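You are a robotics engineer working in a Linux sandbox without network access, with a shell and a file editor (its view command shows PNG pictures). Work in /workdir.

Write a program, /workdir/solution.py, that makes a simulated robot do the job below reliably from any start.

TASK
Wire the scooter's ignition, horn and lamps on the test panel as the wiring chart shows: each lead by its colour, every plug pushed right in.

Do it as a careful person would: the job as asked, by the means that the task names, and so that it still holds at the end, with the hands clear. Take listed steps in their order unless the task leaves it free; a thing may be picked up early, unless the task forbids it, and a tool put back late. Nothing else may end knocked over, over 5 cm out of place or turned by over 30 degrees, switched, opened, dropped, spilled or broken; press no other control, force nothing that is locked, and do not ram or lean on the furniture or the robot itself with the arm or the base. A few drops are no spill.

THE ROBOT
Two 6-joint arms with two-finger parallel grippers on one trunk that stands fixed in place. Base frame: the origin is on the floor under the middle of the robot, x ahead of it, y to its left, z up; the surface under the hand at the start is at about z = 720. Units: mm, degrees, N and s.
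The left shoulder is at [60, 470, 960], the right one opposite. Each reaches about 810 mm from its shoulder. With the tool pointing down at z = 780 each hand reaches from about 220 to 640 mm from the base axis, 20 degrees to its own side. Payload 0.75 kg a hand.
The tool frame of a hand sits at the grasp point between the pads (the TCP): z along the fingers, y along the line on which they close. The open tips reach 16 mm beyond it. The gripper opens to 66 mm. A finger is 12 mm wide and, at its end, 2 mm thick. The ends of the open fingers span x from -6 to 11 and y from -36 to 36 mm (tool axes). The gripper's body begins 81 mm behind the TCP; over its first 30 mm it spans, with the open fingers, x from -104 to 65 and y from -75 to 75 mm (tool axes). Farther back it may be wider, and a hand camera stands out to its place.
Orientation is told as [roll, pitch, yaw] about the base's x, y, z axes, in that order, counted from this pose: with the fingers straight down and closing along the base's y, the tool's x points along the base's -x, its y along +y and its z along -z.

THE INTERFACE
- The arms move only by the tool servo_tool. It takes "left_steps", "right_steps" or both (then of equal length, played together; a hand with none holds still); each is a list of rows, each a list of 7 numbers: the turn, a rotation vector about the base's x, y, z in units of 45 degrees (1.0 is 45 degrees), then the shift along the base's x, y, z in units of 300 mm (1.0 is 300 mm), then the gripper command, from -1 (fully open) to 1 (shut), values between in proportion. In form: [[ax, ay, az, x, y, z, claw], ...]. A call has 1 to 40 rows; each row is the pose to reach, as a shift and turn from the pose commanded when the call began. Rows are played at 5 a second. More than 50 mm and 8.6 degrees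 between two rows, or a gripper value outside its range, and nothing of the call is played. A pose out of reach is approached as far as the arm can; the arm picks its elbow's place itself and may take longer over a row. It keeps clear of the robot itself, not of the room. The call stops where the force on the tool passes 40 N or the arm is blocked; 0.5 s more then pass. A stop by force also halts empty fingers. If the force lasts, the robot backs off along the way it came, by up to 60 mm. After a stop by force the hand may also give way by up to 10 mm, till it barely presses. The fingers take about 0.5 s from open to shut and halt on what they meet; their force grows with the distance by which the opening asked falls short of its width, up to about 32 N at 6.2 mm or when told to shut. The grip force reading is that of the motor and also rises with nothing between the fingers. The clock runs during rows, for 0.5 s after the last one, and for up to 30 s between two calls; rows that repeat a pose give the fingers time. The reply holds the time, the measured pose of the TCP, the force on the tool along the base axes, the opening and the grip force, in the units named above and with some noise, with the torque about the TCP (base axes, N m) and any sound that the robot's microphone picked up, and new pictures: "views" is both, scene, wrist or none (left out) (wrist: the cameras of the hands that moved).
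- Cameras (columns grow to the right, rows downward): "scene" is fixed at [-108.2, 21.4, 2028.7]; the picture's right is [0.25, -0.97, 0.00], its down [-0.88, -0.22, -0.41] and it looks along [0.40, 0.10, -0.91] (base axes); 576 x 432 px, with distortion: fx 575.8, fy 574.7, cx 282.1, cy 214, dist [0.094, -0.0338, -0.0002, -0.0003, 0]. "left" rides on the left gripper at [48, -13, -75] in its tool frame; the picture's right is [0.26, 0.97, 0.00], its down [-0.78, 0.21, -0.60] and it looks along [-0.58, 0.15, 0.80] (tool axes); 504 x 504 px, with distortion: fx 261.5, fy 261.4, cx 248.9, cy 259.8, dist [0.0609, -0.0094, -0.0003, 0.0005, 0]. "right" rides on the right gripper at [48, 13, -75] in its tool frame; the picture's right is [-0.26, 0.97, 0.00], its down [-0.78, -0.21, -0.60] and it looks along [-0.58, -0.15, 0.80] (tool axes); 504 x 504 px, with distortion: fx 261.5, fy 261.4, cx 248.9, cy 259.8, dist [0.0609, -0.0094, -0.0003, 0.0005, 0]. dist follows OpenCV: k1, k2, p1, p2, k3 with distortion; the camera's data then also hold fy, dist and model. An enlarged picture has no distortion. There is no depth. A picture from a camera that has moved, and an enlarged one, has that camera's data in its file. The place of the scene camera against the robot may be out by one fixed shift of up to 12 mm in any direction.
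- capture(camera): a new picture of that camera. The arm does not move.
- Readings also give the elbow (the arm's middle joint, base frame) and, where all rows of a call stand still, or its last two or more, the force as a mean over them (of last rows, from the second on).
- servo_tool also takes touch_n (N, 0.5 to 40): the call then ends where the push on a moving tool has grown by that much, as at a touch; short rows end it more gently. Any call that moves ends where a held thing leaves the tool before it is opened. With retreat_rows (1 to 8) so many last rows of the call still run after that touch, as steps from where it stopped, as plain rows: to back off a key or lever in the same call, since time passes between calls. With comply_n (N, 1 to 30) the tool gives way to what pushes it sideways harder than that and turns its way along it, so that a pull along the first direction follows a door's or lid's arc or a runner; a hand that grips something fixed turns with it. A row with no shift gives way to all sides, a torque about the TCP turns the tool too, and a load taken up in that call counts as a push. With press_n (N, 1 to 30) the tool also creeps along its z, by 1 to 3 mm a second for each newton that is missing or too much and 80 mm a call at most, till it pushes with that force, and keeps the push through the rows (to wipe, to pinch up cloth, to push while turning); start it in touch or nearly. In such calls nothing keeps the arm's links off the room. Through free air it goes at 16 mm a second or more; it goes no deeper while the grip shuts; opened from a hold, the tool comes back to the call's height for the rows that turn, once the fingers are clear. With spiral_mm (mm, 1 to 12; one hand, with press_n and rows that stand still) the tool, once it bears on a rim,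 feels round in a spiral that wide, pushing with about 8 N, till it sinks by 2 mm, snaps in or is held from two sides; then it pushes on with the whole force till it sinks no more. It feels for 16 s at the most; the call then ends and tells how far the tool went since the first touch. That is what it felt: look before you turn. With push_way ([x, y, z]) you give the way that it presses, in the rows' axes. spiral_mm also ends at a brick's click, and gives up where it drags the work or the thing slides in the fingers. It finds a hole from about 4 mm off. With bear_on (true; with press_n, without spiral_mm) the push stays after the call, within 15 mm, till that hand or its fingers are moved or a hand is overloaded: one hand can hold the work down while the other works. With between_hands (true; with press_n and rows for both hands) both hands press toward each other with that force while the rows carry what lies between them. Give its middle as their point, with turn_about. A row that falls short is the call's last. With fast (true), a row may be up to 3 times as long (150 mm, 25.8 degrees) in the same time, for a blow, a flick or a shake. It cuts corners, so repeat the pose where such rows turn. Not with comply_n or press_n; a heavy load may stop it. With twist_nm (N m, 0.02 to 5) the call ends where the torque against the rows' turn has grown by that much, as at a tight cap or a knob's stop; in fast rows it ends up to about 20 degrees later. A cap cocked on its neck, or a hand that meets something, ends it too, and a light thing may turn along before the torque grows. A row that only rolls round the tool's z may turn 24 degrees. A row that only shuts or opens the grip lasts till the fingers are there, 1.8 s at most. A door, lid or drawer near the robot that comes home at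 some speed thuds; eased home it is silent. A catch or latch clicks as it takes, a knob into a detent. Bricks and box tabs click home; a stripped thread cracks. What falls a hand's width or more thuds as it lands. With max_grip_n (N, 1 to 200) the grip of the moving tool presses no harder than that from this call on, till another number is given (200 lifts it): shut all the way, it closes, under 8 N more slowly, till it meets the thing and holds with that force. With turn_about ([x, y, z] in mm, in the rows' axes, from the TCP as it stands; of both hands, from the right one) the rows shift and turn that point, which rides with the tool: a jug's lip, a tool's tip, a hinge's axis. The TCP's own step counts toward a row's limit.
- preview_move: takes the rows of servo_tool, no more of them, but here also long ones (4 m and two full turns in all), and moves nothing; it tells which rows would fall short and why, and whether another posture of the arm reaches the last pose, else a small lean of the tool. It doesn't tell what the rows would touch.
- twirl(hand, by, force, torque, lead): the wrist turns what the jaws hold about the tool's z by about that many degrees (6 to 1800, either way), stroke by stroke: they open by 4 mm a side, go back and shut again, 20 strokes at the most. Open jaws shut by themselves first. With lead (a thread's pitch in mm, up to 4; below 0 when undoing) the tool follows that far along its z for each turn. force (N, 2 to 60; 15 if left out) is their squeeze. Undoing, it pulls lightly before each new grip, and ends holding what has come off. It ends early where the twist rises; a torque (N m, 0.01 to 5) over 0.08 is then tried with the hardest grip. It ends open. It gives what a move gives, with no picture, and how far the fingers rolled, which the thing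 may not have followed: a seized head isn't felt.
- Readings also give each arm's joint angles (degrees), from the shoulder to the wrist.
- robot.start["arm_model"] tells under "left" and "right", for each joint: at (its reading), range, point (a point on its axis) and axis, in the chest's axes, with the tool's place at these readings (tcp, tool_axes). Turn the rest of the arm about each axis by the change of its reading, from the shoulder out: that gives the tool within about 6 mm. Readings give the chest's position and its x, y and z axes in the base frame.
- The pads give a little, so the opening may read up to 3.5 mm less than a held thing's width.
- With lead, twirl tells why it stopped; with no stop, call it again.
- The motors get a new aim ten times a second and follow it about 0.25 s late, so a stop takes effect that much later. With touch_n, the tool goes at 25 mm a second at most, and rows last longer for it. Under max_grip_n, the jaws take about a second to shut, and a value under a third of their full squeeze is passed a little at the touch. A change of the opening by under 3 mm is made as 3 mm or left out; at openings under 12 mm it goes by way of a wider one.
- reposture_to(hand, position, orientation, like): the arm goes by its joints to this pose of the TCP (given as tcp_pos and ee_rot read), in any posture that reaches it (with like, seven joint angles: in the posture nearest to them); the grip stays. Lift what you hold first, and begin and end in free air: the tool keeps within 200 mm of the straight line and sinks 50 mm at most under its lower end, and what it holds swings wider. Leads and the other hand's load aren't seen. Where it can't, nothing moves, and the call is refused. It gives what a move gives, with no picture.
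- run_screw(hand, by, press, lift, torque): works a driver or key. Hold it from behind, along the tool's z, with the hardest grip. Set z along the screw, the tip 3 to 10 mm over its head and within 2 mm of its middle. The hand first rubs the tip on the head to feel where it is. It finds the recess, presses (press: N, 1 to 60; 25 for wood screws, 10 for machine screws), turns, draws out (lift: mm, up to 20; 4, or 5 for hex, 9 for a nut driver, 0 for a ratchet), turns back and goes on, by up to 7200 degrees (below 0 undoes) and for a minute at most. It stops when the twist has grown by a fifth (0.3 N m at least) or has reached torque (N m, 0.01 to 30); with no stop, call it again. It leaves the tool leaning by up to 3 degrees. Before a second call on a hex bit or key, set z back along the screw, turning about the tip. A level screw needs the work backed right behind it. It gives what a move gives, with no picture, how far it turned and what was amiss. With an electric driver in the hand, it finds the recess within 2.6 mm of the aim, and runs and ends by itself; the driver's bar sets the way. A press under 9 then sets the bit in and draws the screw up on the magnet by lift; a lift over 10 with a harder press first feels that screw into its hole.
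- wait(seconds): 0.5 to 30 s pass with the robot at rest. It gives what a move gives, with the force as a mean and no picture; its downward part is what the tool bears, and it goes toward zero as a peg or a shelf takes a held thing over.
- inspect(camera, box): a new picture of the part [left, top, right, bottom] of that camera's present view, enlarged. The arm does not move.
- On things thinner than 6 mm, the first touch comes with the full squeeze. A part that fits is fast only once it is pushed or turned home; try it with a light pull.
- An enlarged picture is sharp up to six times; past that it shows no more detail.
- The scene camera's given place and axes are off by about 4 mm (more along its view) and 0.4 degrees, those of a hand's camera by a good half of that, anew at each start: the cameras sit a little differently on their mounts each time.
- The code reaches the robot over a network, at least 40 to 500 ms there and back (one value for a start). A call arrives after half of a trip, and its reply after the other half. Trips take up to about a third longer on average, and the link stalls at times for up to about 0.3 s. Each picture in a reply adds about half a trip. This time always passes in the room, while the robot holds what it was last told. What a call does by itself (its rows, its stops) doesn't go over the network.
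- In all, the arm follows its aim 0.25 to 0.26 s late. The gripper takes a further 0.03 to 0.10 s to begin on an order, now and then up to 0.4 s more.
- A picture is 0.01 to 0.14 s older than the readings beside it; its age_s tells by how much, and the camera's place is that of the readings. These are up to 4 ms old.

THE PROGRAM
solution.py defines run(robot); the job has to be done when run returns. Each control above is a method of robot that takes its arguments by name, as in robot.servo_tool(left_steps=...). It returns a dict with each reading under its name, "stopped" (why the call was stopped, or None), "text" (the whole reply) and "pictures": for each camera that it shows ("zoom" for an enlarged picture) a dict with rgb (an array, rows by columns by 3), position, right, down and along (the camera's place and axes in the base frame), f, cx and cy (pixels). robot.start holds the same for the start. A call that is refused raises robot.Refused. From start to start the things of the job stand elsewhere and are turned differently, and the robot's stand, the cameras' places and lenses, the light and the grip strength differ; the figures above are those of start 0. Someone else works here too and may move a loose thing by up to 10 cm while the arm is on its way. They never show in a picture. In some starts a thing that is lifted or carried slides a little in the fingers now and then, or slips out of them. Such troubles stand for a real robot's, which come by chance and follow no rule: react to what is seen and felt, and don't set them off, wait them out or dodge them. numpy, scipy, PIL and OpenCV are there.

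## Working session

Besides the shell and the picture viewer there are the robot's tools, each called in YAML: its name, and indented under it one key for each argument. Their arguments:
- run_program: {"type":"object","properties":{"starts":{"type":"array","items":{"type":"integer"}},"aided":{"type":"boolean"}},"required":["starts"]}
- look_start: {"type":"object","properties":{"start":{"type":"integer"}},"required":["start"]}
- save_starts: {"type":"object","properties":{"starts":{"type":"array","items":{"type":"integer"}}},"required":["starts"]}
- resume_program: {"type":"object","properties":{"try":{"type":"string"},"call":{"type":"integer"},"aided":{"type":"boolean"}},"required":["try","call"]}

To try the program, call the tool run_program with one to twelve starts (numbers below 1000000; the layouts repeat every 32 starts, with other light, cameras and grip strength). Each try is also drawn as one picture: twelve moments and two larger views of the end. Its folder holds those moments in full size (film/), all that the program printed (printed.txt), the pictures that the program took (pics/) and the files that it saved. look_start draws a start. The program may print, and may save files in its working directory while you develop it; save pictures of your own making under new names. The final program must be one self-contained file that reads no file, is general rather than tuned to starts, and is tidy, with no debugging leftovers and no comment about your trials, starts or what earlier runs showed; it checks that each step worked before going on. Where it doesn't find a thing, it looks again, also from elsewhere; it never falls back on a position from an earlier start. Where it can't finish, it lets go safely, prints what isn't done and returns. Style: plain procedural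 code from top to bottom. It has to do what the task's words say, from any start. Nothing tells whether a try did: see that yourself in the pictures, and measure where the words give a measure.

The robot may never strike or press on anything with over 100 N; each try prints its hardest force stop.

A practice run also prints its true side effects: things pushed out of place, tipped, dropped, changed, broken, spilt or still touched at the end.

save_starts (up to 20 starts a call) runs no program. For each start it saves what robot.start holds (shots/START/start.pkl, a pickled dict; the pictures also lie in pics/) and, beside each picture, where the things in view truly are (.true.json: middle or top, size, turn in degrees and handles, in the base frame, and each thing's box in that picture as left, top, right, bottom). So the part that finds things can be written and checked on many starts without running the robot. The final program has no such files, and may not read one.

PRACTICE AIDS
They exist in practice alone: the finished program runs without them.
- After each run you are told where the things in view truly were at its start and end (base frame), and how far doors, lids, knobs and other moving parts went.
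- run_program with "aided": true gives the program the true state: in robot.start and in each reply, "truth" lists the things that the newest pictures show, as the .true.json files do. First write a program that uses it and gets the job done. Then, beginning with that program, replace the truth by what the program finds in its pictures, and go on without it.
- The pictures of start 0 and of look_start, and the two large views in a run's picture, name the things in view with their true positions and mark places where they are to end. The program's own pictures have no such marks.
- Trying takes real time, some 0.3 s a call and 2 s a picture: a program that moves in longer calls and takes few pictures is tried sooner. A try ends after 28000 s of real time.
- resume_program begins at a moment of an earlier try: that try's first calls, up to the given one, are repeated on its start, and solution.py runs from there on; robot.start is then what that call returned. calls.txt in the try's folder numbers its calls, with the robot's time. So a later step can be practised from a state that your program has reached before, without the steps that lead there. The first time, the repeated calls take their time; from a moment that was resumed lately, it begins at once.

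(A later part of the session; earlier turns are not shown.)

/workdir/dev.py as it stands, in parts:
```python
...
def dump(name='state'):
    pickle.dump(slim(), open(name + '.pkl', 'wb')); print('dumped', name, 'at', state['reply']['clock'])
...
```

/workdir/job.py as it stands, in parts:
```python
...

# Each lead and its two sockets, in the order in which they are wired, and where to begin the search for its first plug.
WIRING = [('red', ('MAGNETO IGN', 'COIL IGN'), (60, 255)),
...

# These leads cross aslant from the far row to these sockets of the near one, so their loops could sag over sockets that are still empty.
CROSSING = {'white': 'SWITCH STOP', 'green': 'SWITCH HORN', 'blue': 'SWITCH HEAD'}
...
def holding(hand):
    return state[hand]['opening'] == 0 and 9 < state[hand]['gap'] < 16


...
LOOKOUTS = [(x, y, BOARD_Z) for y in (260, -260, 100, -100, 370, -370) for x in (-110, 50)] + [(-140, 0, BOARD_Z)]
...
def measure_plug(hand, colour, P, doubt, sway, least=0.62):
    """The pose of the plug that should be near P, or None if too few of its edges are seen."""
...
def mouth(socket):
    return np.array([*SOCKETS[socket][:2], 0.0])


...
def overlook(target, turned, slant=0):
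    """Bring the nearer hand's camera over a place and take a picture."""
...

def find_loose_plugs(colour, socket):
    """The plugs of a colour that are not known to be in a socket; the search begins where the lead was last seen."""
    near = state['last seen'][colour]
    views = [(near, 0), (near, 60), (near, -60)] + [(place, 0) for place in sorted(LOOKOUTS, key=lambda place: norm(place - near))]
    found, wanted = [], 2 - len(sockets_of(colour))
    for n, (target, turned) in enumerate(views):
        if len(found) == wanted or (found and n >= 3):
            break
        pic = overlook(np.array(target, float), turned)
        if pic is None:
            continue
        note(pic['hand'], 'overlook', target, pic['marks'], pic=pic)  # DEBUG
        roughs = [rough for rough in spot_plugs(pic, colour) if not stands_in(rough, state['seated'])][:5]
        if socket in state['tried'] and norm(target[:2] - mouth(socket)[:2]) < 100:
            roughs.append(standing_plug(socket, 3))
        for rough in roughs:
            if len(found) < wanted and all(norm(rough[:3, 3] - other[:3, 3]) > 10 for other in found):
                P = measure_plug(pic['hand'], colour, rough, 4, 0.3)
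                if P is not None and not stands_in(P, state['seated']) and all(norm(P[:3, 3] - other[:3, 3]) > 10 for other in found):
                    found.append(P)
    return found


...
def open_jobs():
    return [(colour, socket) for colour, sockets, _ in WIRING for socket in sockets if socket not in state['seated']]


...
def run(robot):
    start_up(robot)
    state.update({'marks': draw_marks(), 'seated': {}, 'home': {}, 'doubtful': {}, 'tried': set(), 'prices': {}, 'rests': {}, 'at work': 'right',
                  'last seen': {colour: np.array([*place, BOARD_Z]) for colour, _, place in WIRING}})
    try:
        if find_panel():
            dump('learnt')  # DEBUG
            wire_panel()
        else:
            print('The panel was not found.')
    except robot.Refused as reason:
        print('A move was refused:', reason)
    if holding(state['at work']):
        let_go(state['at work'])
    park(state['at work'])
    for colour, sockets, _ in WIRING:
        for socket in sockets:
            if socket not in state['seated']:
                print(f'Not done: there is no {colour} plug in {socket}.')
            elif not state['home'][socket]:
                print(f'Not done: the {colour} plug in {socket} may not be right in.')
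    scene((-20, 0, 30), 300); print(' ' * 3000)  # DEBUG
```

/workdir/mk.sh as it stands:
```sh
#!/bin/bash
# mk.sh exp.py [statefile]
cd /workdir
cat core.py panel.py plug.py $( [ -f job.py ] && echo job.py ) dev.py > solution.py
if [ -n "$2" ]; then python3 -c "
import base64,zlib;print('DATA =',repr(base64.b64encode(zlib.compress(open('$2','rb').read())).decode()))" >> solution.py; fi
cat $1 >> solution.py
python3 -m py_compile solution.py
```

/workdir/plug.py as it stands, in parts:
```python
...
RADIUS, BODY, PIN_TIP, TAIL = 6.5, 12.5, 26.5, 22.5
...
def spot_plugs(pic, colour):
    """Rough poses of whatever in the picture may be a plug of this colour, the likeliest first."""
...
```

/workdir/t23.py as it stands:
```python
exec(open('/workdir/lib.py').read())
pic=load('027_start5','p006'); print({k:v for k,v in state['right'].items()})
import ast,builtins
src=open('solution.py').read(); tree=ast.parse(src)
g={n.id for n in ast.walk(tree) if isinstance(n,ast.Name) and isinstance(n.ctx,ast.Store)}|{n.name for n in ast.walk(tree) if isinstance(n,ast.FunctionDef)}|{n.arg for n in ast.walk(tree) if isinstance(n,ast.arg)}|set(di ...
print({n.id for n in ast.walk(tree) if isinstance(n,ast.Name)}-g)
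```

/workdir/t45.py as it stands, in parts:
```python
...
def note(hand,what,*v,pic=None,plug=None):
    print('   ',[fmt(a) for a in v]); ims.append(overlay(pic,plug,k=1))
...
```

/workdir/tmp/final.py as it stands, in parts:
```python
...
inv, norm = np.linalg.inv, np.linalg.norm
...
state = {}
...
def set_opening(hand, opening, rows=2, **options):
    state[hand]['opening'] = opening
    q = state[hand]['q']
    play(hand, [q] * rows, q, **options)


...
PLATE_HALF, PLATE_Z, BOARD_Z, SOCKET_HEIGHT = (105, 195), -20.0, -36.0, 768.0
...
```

```bash
cd /workdir && python3 - <<'E'
s=open('job.py').read()
old=s[s.index("# Each lead and its two sockets"):s.index("# These leads cross aslant")]
new='''# Each lead and its two sockets, in the order in which they are wired.
WIRING = {'red': ('MAGNETO IGN', 'COIL IGN'),
          'yellow': ('MAGNETO LIGHT', 'SWITCH IN'),
          'white': ('COIL STOP', 'SWITCH STOP'),
          'green': ('HORN HORN', 'SWITCH HORN'),
          'blue': ('HEADLAMP HEAD', 'SWITCH HEAD'),
          'purple': ('SWITCH TAIL', 'TAIL LAMP TAIL')}

'''
s=s.replace(old,new)
s=s.replace('''def find_loose_plugs(''','''def survey():
    """Look over the board on both sides of the panel, and note for each lead the plug that lies nearest to its first socket."""
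    places = {colour: [] for colour in WIRING}
    for target in LOOKOUTS[:4]:
        pic = overlook(np.array(target, float), 0)
        if pic is not None: note(pic['hand'], 'survey', target, pic['marks'], pic=pic)  # DEBUG
        for colour, known in places.items():
            for rough in spot_plugs(pic, colour)[:3] if pic is not None else ():
                if len(known) < 2 and all(norm(rough[:2, 3] - place[:2]) > 25 for place in known):
                    P = measure_plug(pic['hand'], colour, rough, 4, 0.3)
                    known += [] if P is None else [P[:3, 3]]
    for colour, (socket, _) in WIRING.items():
        state['last seen'][colour] = min(places[colour], key=lambda place: norm(place - mouth(socket)), default=mouth(socket))
    note('left', 'surveyed', *places.values())  # DEBUG


def find_loose_plugs(''')
s=s.replace("for colour, sockets, _ in WIRING for socket in sockets","for colour, sockets in WIRING.items() for socket in sockets")
s=s.replace("""'rests': {}, 'at work': 'right',
                  'last seen': {colour: np.array([*place, BOARD_Z]) for colour, _, place in WIRING}})""","""'rests': {},
                  'last seen': {}, 'at work': 'right'})""")
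s=s.replace("""            dump('learnt')  # DEBUG
""","""            dump('learnt')  # DEBUG
            survey()
""")
s=s.replace("for colour, sockets, _ in WIRING:","for colour, sockets in WIRING.items():")
open('job.py','w').write(s)
E
grep -n "WIRING" job.py
cat > e23.py <<'E'


# fault injection: now and then the held plug is dropped on the way
_travel, _luck = travel, {}
def travel(hand, T, level=110, load=()):
    rng = _luck.setdefault('rng', np.random.default_rng(int(abs(state['x'][3]) * 1000)))
    if len(load) and holding(hand) and _luck.get('n', 0) < 4 and rng.random() < 0.16:
        _luck['n'] = _luck.get('n', 0) + 1
        real, cut = follow, rng.random()
        def part(hand, path, hold=0, **o):
            k = max(1, int(len(path) * cut))
            real(hand, path[:k]); note(hand, 'INJECTED')
            set_opening(hand, 24, rows=3); set_opening(hand, 0, rows=3)
            globals()['follow'] = real
            return real(hand, path[k - 1:], hold, **o)
        globals()['follow'] = part
    return _travel(hand, T, level, load)
E
./mk.sh e23.py; python3 t23.py | tail -1
```

```text
6:WIRING = {'red': ('MAGNETO IGN', 'COIL IGN'),
251:    places = {colour: [] for colour in WIRING}
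260:    for colour, (socket, _) in WIRING.items():
756:    return [(colour, socket) for colour, sockets in WIRING.items() for socket in sockets if socket not in state['seated']]
788:    for colour, sockets in WIRING.items():
{'reason', 'zlib', 'Rotation', 'cv2', 'pickle', 'base64', 'gaussian_filter1d', 'np'}
```

run_program:
  starts: [128,129,132,136,139,144]
  aided: true

```text
start 128: the program ran to its end; ended at 2479 s after 1393 calls; force stops 1, the hardest at 44 N; side effects: el green a on the floor; el green b is still touched; picture: runs/041_start128/film.png
truly, at the start (base frame, mm): red lead middle [487.0, 461.0, 735.0]; red plug middle [462.0, 378.0, 739.0], turned -1.0 degrees; red plug middle [510.0, 377.0, 739.0], turned -1.0 degrees; yellow lead middle [397.0, 463.0, 735.0]; yellow plug middle [372.0, 379.0, 739.0], turned -1.0 degrees; yellow plug middle [420.0, 379.0, 739.0], turned -1.0 degrees; white lead middle [307.0, 464.0, 735.0]; white plug middle [282.0, 381.0, 739.0], turned -1.0 degrees; white plug middle [330.0, 380.0, 739.0], turned -1.0 degrees; green lead middle [476.0, -207.0, 735.0]; green plug middle [452.0, -123.0, 739.0], turned -1.0 degrees; green plug middle [500.0, -124.0, 739.0], turned -1.0 degrees; blue lead middle [386.0, -206.0, 735.0]; blue plug middle [362.0, -122.0, 739.0], turned -1.0 degrees; blue plug middle [410.0, -122.0, 739.0], turned -1.0 degrees; purple lead middle [295.0, -204.0, 735.0]
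truly, at the end (base frame, mm): red lead middle [394.0, 254.0, 798.0]; red plug middle [361.0, 284.0, 778.0], turned -144.0 degrees; red plug middle [368.0, 185.0, 779.0], turned -108.0 degrees; yellow lead middle [351.0, 232.0, 797.0]; yellow plug middle [364.0, 244.0, 779.0], turned -104.0 degrees; yellow plug middle [296.0, 232.0, 778.0], turned 177.0 degrees; white lead middle [340.0, 171.0, 784.0]; white plug middle [371.0, 144.0, 779.0], turned -148.0 degrees; white plug middle [299.0, 192.0, 779.0], turned -56.0 degrees; blue lead middle [376.0, 60.0, 794.0]; blue plug middle [306.0, 112.0, 779.0], turned -160.0 degrees; blue plug middle [384.0, -17.0, 778.0], turned 35.0 degrees; purple lead middle [344.0, 59.0, 795.0]; purple plug middle [314.0, 3.0, 779.0], turned 117.0 degrees; purple plug middle [308.0, 72.0, 779.0], turned 97.0 degrees; old engine middle [586.0, -656.0, 852.0], turned -90.0 degrees

start 129: the program ran to its end; ended at 1427 s after 925 calls; force stops 0; side effects: none; picture: runs/041_start129/film.png
truly, at the start (base frame, mm): red lead middle [627.0, 482.0, 735.0]; red plug middle [604.0, 398.0, 739.0], turned 1.0 degrees; red plug middle [652.0, 399.0, 739.0], turned 1.0 degrees; yellow lead middle [537.0, 481.0, 735.0]; yellow plug middle [514.0, 397.0, 739.0], turned 1.0 degrees; yellow plug middle [562.0, 398.0, 739.0], turned 1.0 degrees; white lead middle [446.0, 480.0, 735.0]; white plug middle [424.0, 396.0, 739.0], turned 1.0 degrees; white plug middle [472.0, 396.0, 739.0], turned 1.0 degrees; green lead middle [635.0, -186.0, 735.0]; green plug middle [610.0, -103.0, 739.0], turned 1.0 degrees; green plug middle [658.0, -102.0, 739.0], turned 1.0 degrees; blue plug middle [520.0, -104.0, 739.0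], turned 1.0 degrees; blue plug middle [568.0, -103.0, 739.0], turned 1.0 degrees; purple plug middle [430.0, -105.0, 739.0], turned 1.0 degrees; purple plug middle [478.0, -105.0, 739.0], turned 1.0 degrees
truly, at the end (base frame, mm): red lead middle [585.0, 271.0, 818.0]; red plug middle [542.0, 308.0, 778.0], turned -177.0 degrees; red plug middle [543.0, 209.0, 779.0], turned -121.0 degrees; yellow lead middle [521.0, 292.0, 849.0]; yellow plug middle [474.0, 261.0, 779.0], turned -175.0 degrees; yellow plug middle [542.0, 268.0, 779.0], turned -160.0 degrees; white lead middle [545.0, 224.0, 809.0]; white plug middle [475.0, 221.0, 779.0], turned -159.0 degrees; white plug middle [543.0, 168.0, 779.0], turned 43.0 degrees; green lead middle [514.0, 119.0, 785.0]; green plug middle [544.0, 96.0, 779.0], turned 32.0 degrees; blue lead middle [542.0, 85.0, 805.0]; blue plug middle [545.0, 6.0, 779.0], turned 15.0 degrees; purple lead middle [524.0, 77.0, 825.0]; old engine middle [736.0, -656.0, 852.0], turned -90.0 degrees

start 132: the program ran to its end; ended at 1365 s after 799 calls; force stops 0; side effects: none; picture: runs/041_start132/film.png
truly, at the start (base frame, mm): red lead middle [523.0, 471.0, 735.0]; red plug middle [499.0, 387.0, 739.0], turned 0.0 degrees; red plug middle [547.0, 387.0, 739.0], turned 0.0 degrees; yellow lead middle [433.0, 471.0, 735.0]; yellow plug middle [409.0, 387.0, 739.0], turned 0.0 degrees; yellow plug middle [457.0, 387.0, 739.0], turned 0.0 degrees; white lead middle [343.0, 471.0, 735.0]; white plug middle [319.0, 388.0, 739.0], turned 0.0 degrees; white plug middle [367.0, 388.0, 739.0], turned 0.0 degrees; green lead middle [520.0, -198.0, 735.0]; green plug middle [496.0, -114.0, 739.0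], turned 0.0 degrees; green plug middle [544.0, -114.0, 739.0], turned 0.0 degrees; blue lead middle [430.0, -197.0, 735.0]; blue plug middle [406.0, -114.0, 739.0], turned 0.0 degrees; blue plug middle [454.0, -114.0, 739.0], turned 0.0 degrees; purple lead middle [339.0, -197.0, 735.0]
truly, at the end (base frame, mm): red lead middle [472.0, 259.0, 838.0]; red plug middle [436.0, 298.0, 779.0], turned -156.0 degrees; red plug middle [435.0, 198.0, 779.0], turned -120.0 degrees; yellow lead middle [414.0, 281.0, 851.0]; yellow plug middle [368.0, 251.0, 779.0], turned -162.0 degrees; yellow plug middle [435.0, 258.0, 779.0], turned -157.0 degrees; white lead middle [407.0, 202.0, 791.0]; white plug middle [435.0, 158.0, 779.0], turned -143.0 degrees; white plug middle [367.0, 211.0, 779.0], turned -46.0 degrees; green lead middle [403.0, 116.0, 844.0]; green plug middle [435.0, 86.0, 779.0], turned -111.0 degrees; green plug middle [367.0, 171.0, 779.0], turned -141.0 degrees; blue lead middle [419.0, 71.0, 817.0]; blue plug middle [367.0, 131.0, 779.0], turned -168.0 degrees; blue plug middle [434.0, -4.0, 779.0], turned 25.0 degrees; purple lead middle [410.0, 57.0, 813.0]

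start 136: the program ran to its end; ended at 1671 s after 838 calls; force stops 1, the hardest at 40 N; side effects: none; picture: runs/041_start136/film.png
truly, at the start (base frame, mm): red lead middle [482.0, 440.0, 735.0]; red plug middle [456.0, 357.0, 739.0], turned -1.0 degrees; red plug middle [504.0, 356.0, 739.0], turned -1.0 degrees; yellow lead middle [392.0, 442.0, 735.0]; yellow plug middle [366.0, 358.0, 739.0], turned -1.0 degrees; yellow plug middle [414.0, 358.0, 739.0], turned -1.0 degrees; white lead middle [301.0, 443.0, 735.0]; white plug middle [324.0, 359.0, 739.0], turned -1.0 degrees; green lead middle [470.0, -228.0, 735.0]; green plug middle [447.0, -144.0, 739.0], turned -1.0 degrees; green plug middle [495.0, -145.0, 739.0], turned -1.0 degrees; blue lead middle [380.0, -227.0, 735.0]; blue plug middle [357.0, -143.0, 739.0], turned -1.0 degrees; blue plug middle [405.0, -143.0, 739.0], turned -1.0 degrees; purple lead middle [289.0, -225.0, 735.0]; purple plug middle [267.0, -141.0, 739.0], turned -1.0 degrees
truly, at the end (base frame, mm): red lead middle [432.0, 230.0, 835.0]; red plug middle [394.0, 269.0, 779.0], turned -161.0 degrees; red plug middle [392.0, 169.0, 779.0], turned -120.0 degrees; yellow lead middle [381.0, 268.0, 818.0]; yellow plug middle [325.0, 224.0, 779.0], turned -132.0 degrees; yellow plug middle [393.0, 229.0, 779.0], turned -156.0 degrees; white lead middle [363.0, 157.0, 783.0]; white plug middle [391.0, 129.0, 778.0], turned 165.0 degrees; white plug middle [324.0, 183.0, 779.0], turned -23.0 degrees; green lead middle [372.0, 33.0, 771.0]; green plug middle [390.0, 57.0, 779.0], turned -13.0 degrees; blue lead middle [381.0, 46.0, 835.0]; blue plug middle [323.0, 103.0, 779.0], turned -104.0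 degrees; blue plug middle [389.0, -33.0, 779.0], turned 32.0 degrees; purple lead middle [360.0, 31.0, 799.0]; purple plug middle [321.0, -7.0, 779.0], turned 111.0 degrees

start 139: the program ran to its end; ended at 1034 s after 630 calls; force stops 0; side effects: none; picture: runs/041_start139/film.png
truly, at the start (base frame, mm): red lead middle [530.0, 434.0, 735.0]; red plug middle [507.0, 351.0, 739.0], turned 0.0 degrees; red plug middle [555.0, 351.0, 739.0], turned 0.0 degrees; yellow lead middle [441.0, 434.0, 735.0]; yellow plug middle [417.0, 351.0, 739.0], turned 0.0 degrees; yellow plug middle [465.0, 350.0, 739.0], turned 0.0 degrees; white lead middle [350.0, 434.0, 735.0]; white plug middle [327.0, 351.0, 739.0], turned 0.0 degrees; white plug middle [375.0, 351.0, 739.0], turned 0.0 degrees; green lead middle [530.0, -234.0, 735.0]; green plug middle [505.0, -151.0, 739.0], turned 0.0 degrees; green plug middle [553.0, -151.0, 739.0], turned 0.0 degrees; blue lead middle [440.0, -234.0, 735.0]; blue plug middle [415.0, -151.0, 739.0], turned 0.0 degrees; blue plug middle [463.0, -151.0, 739.0], turned 0.0 degrees; purple lead middle [349.0, -234.0, 735.0]
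truly, at the end (base frame, mm): red lead middle [484.0, 224.0, 834.0]; red plug middle [444.0, 262.0, 779.0], turned -162.0 degrees; red plug middle [444.0, 162.0, 779.0], turned -120.0 degrees; yellow lead middle [423.0, 247.0, 848.0]; yellow plug middle [376.0, 215.0, 779.0], turned -169.0 degrees; yellow plug middle [444.0, 222.0, 779.0], turned -160.0 degrees; white lead middle [423.0, 183.0, 806.0]; white plug middle [376.0, 175.0, 779.0], turned -81.0 degrees; white plug middle [444.0, 122.0, 779.0], turned -151.0 degrees; green lead middle [414.0, 73.0, 789.0]; green plug middle [444.0, 50.0, 779.0], turned 18.0 degrees; green plug middle [376.0, 135.0, 779.0], turned -150.0 degrees; blue lead middle [442.0, 39.0, 812.0]; blue plug middle [376.0, 95.0, 779.0], turned -165.0 degrees; blue plug middle [445.0, -40.0, 779.0], turned 22.0 degrees; purple lead middle [421.0, 25.0, 829.0]

start 144: the program ran to its end; ended at 1978 s after 952 calls; force stops 0; side effects: none; picture: runs/041_start144/film.png
truly, at the start (base frame, mm): red lead middle [580.0, 422.0, 735.0]; red plug middle [556.0, 339.0, 739.0], turned 0.0 degrees; red plug middle [604.0, 339.0, 739.0], turned 0.0 degrees; yellow lead middle [490.0, 422.0, 735.0]; yellow plug middle [466.0, 338.0, 739.0], turned 0.0 degrees; yellow plug middle [514.0, 338.0, 739.0], turned 0.0 degrees; white lead middle [400.0, 422.0, 735.0]; white plug middle [376.0, 338.0, 739.0], turned 0.0 degrees; white plug middle [424.0, 338.0, 739.0], turned 0.0 degrees; green lead middle [581.0, -246.0, 735.0]; green plug middle [556.0, -162.0, 739.0], turned 0.0 degrees; green plug middle [604.0, -162.0, 739.0], turned 0.0 degrees; blue lead middle [491.0, -246.0, 735.0]; blue plug middle [466.0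, -163.0, 739.0], turned 0.0 degrees; blue plug middle [514.0, -163.0, 739.0], turned 0.0 degrees; purple lead middle [401.0, -246.0, 735.0]
truly, at the end (base frame, mm): red lead middle [531.0, 209.0, 841.0]; red plug middle [495.0, 248.0, 779.0], turned -165.0 degrees; red plug middle [495.0, 149.0, 779.0], turned -124.0 degrees; yellow lead middle [472.0, 230.0, 852.0]; yellow plug middle [427.0, 202.0, 779.0], turned -170.0 degrees; yellow plug middle [495.0, 208.0, 779.0], turned -158.0 degrees; white lead middle [341.0, 180.0, 758.0]; white plug middle [277.0, 173.0, 640.0], turned -122.0 degrees; white plug middle [427.0, 162.0, 779.0], turned -82.0 degrees; green lead middle [462.0, 57.0, 792.0]; green plug middle [494.0, 36.0, 779.0], turned 34.0 degrees; green plug middle [427.0, 122.0, 779.0], turned -169.0 degrees; blue lead middle [490.0, 24.0, 824.0]; blue plug middle [426.0, 82.0, 779.0], turned -157.0 degrees; blue plug middle [494.0, -54.0, 779.0], turned 16.0 degrees; purple lead middle [468.0, 10.0, 835.0]
```

```bash
cd /workdir; for r in 128 129 132 136 139 144; do echo "== $r"; grep -E " options | grasp | insertion | enter |^RESULT| overlook | held | STOP  | INJECTED | LOST | rest | tow | SHORT |FLIPPED" runs/041_start$r/printed.txt | awk '/^RESULT/{printf "%s| ", ($(NF-2)=="True"?"":"FAIL"); next} / overlook /{printf "v"} / options /{printf "o"} / grasp /{printf "g%.0f", $4} / insertion /{printf "i%.0f", $4} / enter /{printf "e"} / STOP  /{printf "S"} / INJECTED /{printf "<X>"} / LOST /{printf "L"} / rest /{printf "R"} / tow /{printf "T"} / SHORT /{printf "s"} /FLIPPED/{printf "F"} END {print ""}'; grep -E "Not done|refused|stays" runs/041_start$r/printed.txt;  grep surveyed runs/041_start$r/printed.txt | cut -c1-330; done
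```

```text
== 128
vog2i0e| vog4i0e| vvvog2i1ei0Rvvvog1i1e| vvvvvvvvvvvvvvog14Lsvvvvvog2g2i1evoFAIL| vvvog1i0evvvoFAIL| vvvoFAIL| vog3<X>vog3<X>vog7g5vog0i0<X>Lvvvog11<X>vvvvvvvvvvvvvvvvFAIL| vvvvvvvvvvvvvvvvFAIL| vog3i0e| vog12i5e| vog4i2e| vog1i1e| vvvog11Ti2e| vvvog9Si3i5e| vvvog8i4e| vog7i3e| vvvvvvvvvvvvvvvvFAIL| vvvvvvvvvvvvvvvvFAIL| vvvvvvvvvvvvvvvvFAIL| vvvvvvvvvvvvvvvvFAIL| 
Not done: there is no green plug in HORN HORN.
Not done: there is no green plug in SWITCH HORN.
Not done: the blue plug in SWITCH HEAD may not be right in.
  86.2 l surveyed  ([62.1 253.2 -28.2], [110.5 253.3 -28.4]) ([19.7 253.1 -27.4], [-27.6 253.1 -28.4]) ([-117.6 252.8 -27.3], [-69.8 253.0 -27.5]) ([61.5 -252.3 -28.8], [109.4 -252.4 -28.6]) ([-29.1 -252.2 -28.0], [19.5 -252.5 -27.8]) ([-118.5 -252.2 -27.9], [-70.6 -252.1 -28.5]) | -96 308 265 q -7 -20 115 0 87 -7 g 66.0
== 129
vog4i0<X>Lvog1i0e| vog5i2<X>Lvog5i0e| vog2i0e| vog4i0e| vog1<X>vog1<X>vog1i0e| vog1i0e| vog15i6e| vog6i0e| vog6i1e| vog9Rvog5i3e| vog4i2e| vog1i1e| 
  75.2 l surveyed  ([110.0 252.9 -28.6], [62.1 252.9 -28.6]) ([-27.5 252.8 -29.0], [20.0 252.9 -28.3]) ([-117.4 252.7 -28.7], [-69.5 252.7 -28.6]) ([61.2 -252.1 -29.0], [107.0 -252.4 -27.0]) ([-29.2 -252.3 -27.6], [19.1 -252.1 -28.8]) ([-118.5 -252.4 -27.3], [-70.7 -252.2 -28.0]) | -231 298 272 q -6 -20 114 -1 86 -9 g 66.0
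== 132
vog2i0e| vog5i0e| vog1i1e| vog2i0e| vog1i0<X>Lvvvvvvog0<X>vvvog0i0e| vog0i0e| vog4<X>vog10Rvog1<X>vvog6i0e| vog9i1e| vog2i0e| vog3i1e| vog4i2e| vog1i2e| 
  87.2 l surveyed  ([109.9 253.0 -28.5], [62.3 252.9 -28.9]) ([-27.6 252.9 -28.7], [19.9 252.9 -28.1]) ([-117.5 252.7 -28.5], [-69.6 252.7 -28.3]) ([61.6 -252.5 -29.1], [109.6 -252.5 -28.8]) ([-29.3 -252.3 -27.6], [19.5 -252.7 -27.0]) ([-118.7 -252.4 -27.4], [-71.0 -252.3 -27.9]) | -119 303 265 q -7 -20 115 0 83 -7 g 65.9
== 136
vog2i1e| vog4i0e| vog2i0e| vog3i1e| vog1i0<X>Lvvvog8<X>vog13SLvog11Rvvvog6<X>vog15i3e| vvog1i1e| vog3i0<X>Lvvvog8i2e| voFAIL| vog2i0e| vog2i2e| vog5i2e| vog1i1e| voFAIL| voFAIL| 
Not done: there is no green plug in SWITCH HORN.
Not done: the blue plug in SWITCH HEAD may not be right in.
  97.1 l surveyed  ([61.9 253.1 -28.2], [109.4 253.2 -27.8]) ([-27.5 253.1 -28.4], [19.9 253.1 -27.8]) ([-117.4 253.1 -28.1], [-69.9 253.0 -28.4]) ([61.4 -252.3 -29.2], [109.5 -252.4 -29.1]) ([-29.3 -252.2 -27.7], [19.5 -252.5 -27.5]) ([-118.9 -252.2 -27.3], [-71.1 -252.2 -28.0]) | -88 332 265 q -6 -20 116 -2 84 -5 g 66.0
== 139
vog1i0e| vog5i0<X>Lvog5i0e| vog1i0e| vog1i0e| vog1i0e| vog2<X>vog4<X>vog3<X>vog5i0e| vog4i1e| vog0i3e| vog2i0e| vog1i5e| vog2i1e| vog0i0e| 
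  87.1 l surveyed  ([109.9 253.1 -27.4], [61.9 253.2 -27.5]) ([-27.5 253.0 -28.2], [19.7 253.3 -27.2]) ([-117.4 252.9 -28.2], [-69.7 252.9 -28.0]) ([60.7 -252.6 -28.3], [109.8 -252.7 -29.0]) ([-29.9 -252.7 -26.5], [18.7 -252.4 -28.1]) ([-119.0 -252.5 -26.7], [-71.4 -252.5 -27.2]) | -125 336 265 q -9 -19 115 3 83 -3 g 65.9
== 144
vog3i0e| vog5i2e| vog1i1e| vog1i0e| vog1<X>vog1<X>vog2<X>vog1<X>vvvoFAIL| vog10SLvog5i0e| vog5i1e| vog4i0e| vog3i0e| vog2i0e| vog2i0e| vog0i0e| vvvvvvvvvvvvvvvvFAIL| vvvvvvvvvvvvvvvvFAIL| 
Not done: there is no white plug in COIL STOP.
  99.1 l surveyed  ([109.7 253.0 -28.1], [62.0 253.0 -28.3]) ([-27.7 252.9 -28.0], [19.5 253.0 -27.3]) ([-117.3 252.9 -27.7], [-69.6 252.9 -27.5]) ([61.2 -252.0 -29.0], [105.8 -252.6 -25.7]) ([-28.8 -252.1 -28.2], [19.1 -252.1 -28.4]) ([-118.3 -252.1 -28.0], [-70.5 -251.9 -28.6]) | -189 352 269 q -5 -21 116 -5 86 -5 g 66.0
```

```bash
cd /workdir && sed -e 's/  */ /g' runs/041_start128/printed.txt | awk '/RESULT red COIL/{f=1} f{print} /RESULT yellow SWITCH/{exit}' | grep -v "plug p[0-9]* yellow [0-9.]* 0\(\.[0-4][0-9]\)\? " | cut -c1-210 | head -90
```

```text
RESULT red COIL IGN True True False
 201.8 l scene p051 | -39 40 62 q -66 32 108 63 65 -130 g 25.7
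dumped COIL_IGN at 201.8
 207.6 l overlook p052 [19.7 253.1 -27.4] 8 | 27 249 151 q -14 11 103 0 69 2 g 65.7
 207.6 l plug p053 yellow 0.71 0.87 [20.2 252.8 -28.2] [0.01 -1.00 -0.04] | 27 249 151 q -14 11 103 0 69 2 g 65.7
 211.6 l overlook p054 [19.7 253.1 -27.4] 0 | 28 261 152 q -13 11 104 1 69 -57 g 65.7
 220.0 l overlook p056 [19.7 253.1 -27.4] 14 | 20 244 154 q -14 10 104 -1 70 62 g 65.7
 220.0 l options ((1.56, left)) | 20 244 154 q -14 10 104 -1 70 62 g 65.7
 220.0 l grasp 1.56 (32, 50, 0, 0) [20.2 252.8 -28.2] -89.69 | 20 244 154 q -14 10 104 -1 70 62 g 65.7
 231.4 l plug p057 yellow 0.38 0.91 [20.3 252.6 -27.6] [-0.00 -1.00 -0.02] | 21 266 19 q 7 30 114 -47 57 -47 g 31.6
 233.1 l plug p058 yellow 0.64 0.90 [20.2 252.7 -28.4] [0.00 -1.00 -0.01] | 21 262 -11 q 7 35 114 -53 54 -39 g 31.6
 234.9 l down [0.11 -0.03 -0.08 0.24 0.15 0.01] | 20 263 -20 q 8 37 114 -54 54 -37 g 31.6
 238.0 l held p059 0.87 0.77 True [2.2 0.1 13.1] 50.37 | 21 266 11 q 8 32 115 -51 56 -41 g 12.7
 238.0 l insertion 0.62 15 | 21 266 11 q 8 32 115 -51 56 -41 g 12.7
 245.2 l held p060 0.81 0.59 True [2.2 -0.1 12.8] 48.77 | -7 122 58 q -53 22 128 85 48 -138 g 12.7
 246.7 l over p061 5 | -8 122 45 q -53 24 127 85 47 -140 g 12.7
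 246.7 l held p062 0.83 0.52 True [2.0 0.1 13.6] 50.96 | -8 122 45 q -53 24 127 85 47 -140 g 12.7
 255.4 l enter [0.2 -0.9 3.5] [-0.6 0.1 3.0] [-1.4 1.4 -0.5] [0.8 1.4 -1.2] | -6 121 36 q -53 26 126 85 47 -139 g 12.7
 257.6 l pushed B 3 [2.2 5.6 -3.3] 15 | -1 122 34 q -53 27 125 85 48 -138 g 12.4
 260.6 l held p063 0.79 1.56 True [1.0 0.0 12.3] 66.14 | -1 122 49 q -52 24 125 82 47 -134 g 12.4
 260.6 l insertion inf 0 | -1 122 49 q -52 24 125 82 47 -134 g 12.4
 260.6 l rest 4.25 ([45.0 245.0 -28.5], -62.45) | -1 122 49 q -52 24 125 82 47 -134 g 12.4
 270.4 l held p064 0.85 0.51 True [1.1 0.0 12.1] 65.40 | 39 249 3 q -4 26 120 -43 32 -84 g 12.4
 285.6 l overlook p065 [44.8 245.9 -28.0] 3 | 54 244 149 q -13 17 95 -1 73 3 g 66.0
 285.6 l plug p066 yellow 0.46 0.90 [48.1 248.8 -25.6] [0.25 -0.96 -0.14] | 55 244 149 q -13 17 95 -1 73 3 g 66.0
 289.4 l overlook p067 [44.8 245.9 -28.0] 0 | 52 253 154 q -13 15 97 1 71 -57 g 66.0
 294.6 l overlook p068 [44.8 245.9 -28.0] 0 | 46 236 156 q -14 15 97 -1 72 62 g 66.0
 294.6 l plug p069 yellow 0.99 0.92 [48.4 248.6 -26.0] [0.25 -0.96 -0.13] | 46 236 156 q -14 15 97 -1 72 62 g 66.0
 294.6 l plug p070 yellow 0.69 0.91 [48.3 248.7 -26.0] [0.25 -0.96 -0.13] | 46 236 156 q -14 15 97 -1 72 62 g 66.0
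 294.6 l options ((1.15, left)) | 46 236 156 q -14 15 97 -1 72 62 g 66.0
 294.6 l grasp 1.15 (32, 50, 0, 0) [48.1 248.8 -25.6] -75.44 | 46 236 156 q -14 15 97 -1 72 62 g 66.0
 307.0 l plug p071 yellow 0.54 0.90 [48.8 248.6 -26.5] [0.25 -0.96 -0.13] | 46 260 22 q 3 28 115 -48 46 -62 g 31.9
 308.6 l plug p072 yellow 0.51 0.88 [48.9 248.6 -27.0] [0.25 -0.96 -0.13] | 46 257 -10 q 3 32 116 -55 43 -53 g 31.9
 312.3 l down [-0.0 -0.0 0.2 -2.0 0.2 -0.1] | 46 259 -18 q 3 34 115 -57 42 -51 g 31.9
 315.3 l held p073 0.87 1.24 True [4.5 0.1 13.7] 50.35 | 49 259 12 q 3 29 116 -53 44 -57 g 12.7
 315.3 l insertion 0.59 15 | 49 259 12 q 3 29 116 -53 44 -57 g 12.7
 321.6 l held p074 0.73 0.29 True [4.3 0.1 14.3] 51.34 | -5 122 63 q -53 21 127 83 48 -135 g 12.7
 323.6 l over p075 5 | -7 120 47 q -54 25 127 88 49 -143 g 12.7
 323.6 l held p076 0.81 0.13 True [4.3 0.1 14.2] 51.04 | -7 120 47 q -54 25 127 88 49 -143 g 12.7
 328.2 l enter [0.5 -0.6 5.7] [-0.5 0.4 3.4] [-0.38 0.90 -0.81] [0.6 -0.6 -2.5] | -7 119 36 q -54 27 127 88 50 -143 g 12.7
 341.6 l pushed B 3 [0.2 -0.2 -6.2] 3 4 [0.3 -0.1 -9.3] 8 9 [0.2 0.3 -10.5] 12 13 [-0.2 -0.0 -11.7] 10 17 [-1.0 -0.1 -14.0] 12 * 17 [-0.9 -0.1 -14.5] 13 * | -7 120 24 q -54 29 127 90 49 -145 g 12.7
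 345.2 l plug p077 yellow 0.76 0.74 [0.6 122.1 11.7] [0.04 0.02 -1.00] | -17 116 44 q -56 25 128 85 50 -142 g 25.7
 345.2 l short -0.92 | -17 116 44 q -56 25 128 85 50 -142 g 25.7
 345.2 l withdraw 32.00 | -17 116 44 q -56 25 128 85 50 -142 g 25.7
RESULT yellow MAGNETO LIGHT True True False
 347.4 l scene p078 | -41 109 63 q -60 21 129 80 52 -139 g 25.7
dumped MAGNETO_LIGHT at 347.4
 353.2 l overlook p079 [48.1 248.8 -25.6] 0 | 57 247 152 q -13 16 96 0 72 2 g 65.7
 356.7 l overlook p080 [48.1 248.8 -25.6] 0 | 54 254 157 q -13 15 97 1 71 -57 g 65.7
 361.7 l overlook p081 [48.1 248.8 -25.6] 0 | 51 242 161 q -14 15 96 -1 73 63 g 65.7
 368.0 l overlook p083 (50, 260, -36.00) 0 | 60 255 137 q -12 18 97 0 69 2 g 65.7
 370.4 l overlook p084 (50, 370, -36.00) 0 | 60 370 145 q 4 15 98 0 69 3 g 65.7
 373.5 l overlook p085 (50, 100, -36.00) 8 | 55 96 141 q -32 26 82 0 75 3 g 65.7
 376.9 l overlook p086 (-110, 260, -36.00) 5 | -96 256 149 q -18 -11 131 0 62 3 g 65.7
 379.4 l overlook p087 (-110, 370, -36.00) 0 | -104 371 143 q 7 -13 134 0 62 3 g 65.7
 383.2 l overlook p088 (-110, 100, -36.00) 35 | -100 96 140 q -45 5 114 0 64 3 g 65.7
 387.7 l overlook p090 (-140, 0, -36.00) 44 | -135 -9 144 q -59 14 100 0 68 3 g 65.7
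 392.8 l overlook p092 (50, -100, -36.00) 7 | 26 -74 136 q -48 34 72 -1 63 3 g 65.7
 395.2 l overlook p093 (-110, -100, -36.00) 29 | -107 -111 144 q -63 33 70 0 80 3 g 65.7
 403.4 r overlook p094 (50, -260, -36.00) 6 | 60 -256 132 q 42 37 65 -1 79 0 g 66.0
 406.1 r overlook p095 (-110, -260, -36.00) 24 | -105 -250 150 q 58 15 97 -1 67 1 g 66.0
 406.1 r plug p096 yellow 0.96 0.76 [1.1 124.4 11.7] [0.01 -0.00 -1.00] | -105 -250 150 q 58 15 97 -1 67 1 g 66.0
 406.1 r plug p097 yellow 0.78 0.71 [0.1 121.2 13.6] [-0.02 -0.01 1.00] | -105 -250 150 q 58 15 97 -1 67 1 g 66.0
 406.1 l options ((13.76, left)) | -96 309 270 q -7 -20 115 0 87 -6 g 65.7
 413.2 l grasp 13.76 (32, 120, 48, 0) [0.1 121.2 13.6] -146.29 | -96 309 270 q -7 -20 115 0 87 -6 g 65.7
 419.6 l plug p098 yellow 0.49 0.63 [1.1 121.5 14.0] [-0.04 -0.09 1.00] | 0 143 57 q -5 32 114 -68 69 -35 g 31.6
 423.7 l plug p099 yellow 0.52 0.64 [1.1 122.0 14.3] [0.01 -0.08 1.00] | -2 136 36 q -11 27 135 -114 50 -12 g 31.6
 430.6 l down [2.1 1.6 -0.9 8.8 -14.2 1.1] | 3 137 30 q -29 27 144 -176 53 5 g 37.8
 438.8 l LOST | -23 136 33 q -31 22 147 -176 45 2 g 35.0
 449.3 l SHORT [8.5 115.7 193.6] | -19 88 183 q -40 14 93 5 77 -4 g 66.0
 450.9 l overlook p100 [0.1 121.2 13.6] 0 | 9 116 192 q -33 14 91 0 78 3 g 66.0
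 454.6 l overlook p101 [0.1 121.2 13.6] 0 | 10 123 195 q -32 13 91 1 78 -56 g 66.0
 462.8 l overlook p103 [0.1 121.2 13.6] 0 | -3 114 197 q -33 13 91 -1 80 62 g 66.0
 469.4 l overlook p105 (50, 100, -36.00) 0 | 58 95 137 q -32 27 81 1 75 2 g 66.0
 472.1 l overlook p106 (-110, 100, -36.00) 0 | -100 92 146 q -45 4 114 0 64 3 g 66.0
 472.1 l plug p107 yellow 0.89 0.63 [-34.5 115.8 19.0] [-0.08 -0.02 -1.00] | -100 92 146 q -45 4 114 0 64 3 g 66.0
 472.1 l options ((1.89, left)) | -100 92 146 q -45 4 114 0 64 3 g 66.0
 472.1 l grasp 1.89 (32, 50, 0, 0) [-34.5 115.8 19.0] -166.84 | -100 92 146 q -45 4 114 0 64 3 g 66.0
 481.3 l plug p108 yellow 0.93 0.84 [-32.8 115.8 12.8] [-0.01 -0.02 -1.00] | -48 114 75 q -59 16 131 74 48 -130 g 31.9
 481.3 l grasp 2.06 (32, 50, 12, 0) [-32.8 115.8 12.8] -126.34 | -48 114 75 q -59 16 131 74 48 -130 g 31.9
 484.8 l plug p109 yellow 0.84 0.75 [-33.2 115.5 12.8] [-0.00 -0.01 -1.00] | -46 109 59 q -61 28 114 55 67 -137 g 31.9
 487.8 l plug p110 yellow 0.83 0.84 [-33.0 115.8 12.6] [-0.01 -0.02 -1.00] | -39 106 35 q -58 38 100 45 78 -142 g 31.9
 492.2 l down [0.7 -0.4 -2.1 -4.1 -3.4 -0.7] | -34 109 26 q -59 36 108 53 68 -144 g 32.2
 495.2 l held p111 0.71 0.86 True [1.9 0.1 10.8] 48.37 | -47 112 47 q -59 32 110 50 71 -137 g 12.7
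 495.2 l insertion 0.52 55 | -47 112 47 q -59 32 110 50 71 -137 g 12.7
 497.8 l held p112 0.84 0.08 True [2.0 0.1 10.5] 47.93 | -72 110 59 q -62 31 109 45 76 -140 g 12.7
 499.2 l over p113 0 | -72 111 44 q -62 33 109 45 74 -142 g 12.7
 499.2 l held p114 0.85 0.12 True [1.9 0.1 10.7] 48.49 | -72 111 44 q -62 33 109 45 74 -142 g 12.7
 503.8 l enter [-0.5 0.2 5.0] [-0.1 -0.3 1.7] [-1.1 1.4 -3.9] [-0.2 -0.5 -3.4] | -71 109 32 q -62 35 108 45 74 -143 g 12.7
 508.3 l pushed B 3 [-0.0 0.2 -10.6] 0 9 [-0.4 0.5 -16.7] 0 | -70 110 18 q -61 37 107 44 72 -142 g 12.7
```

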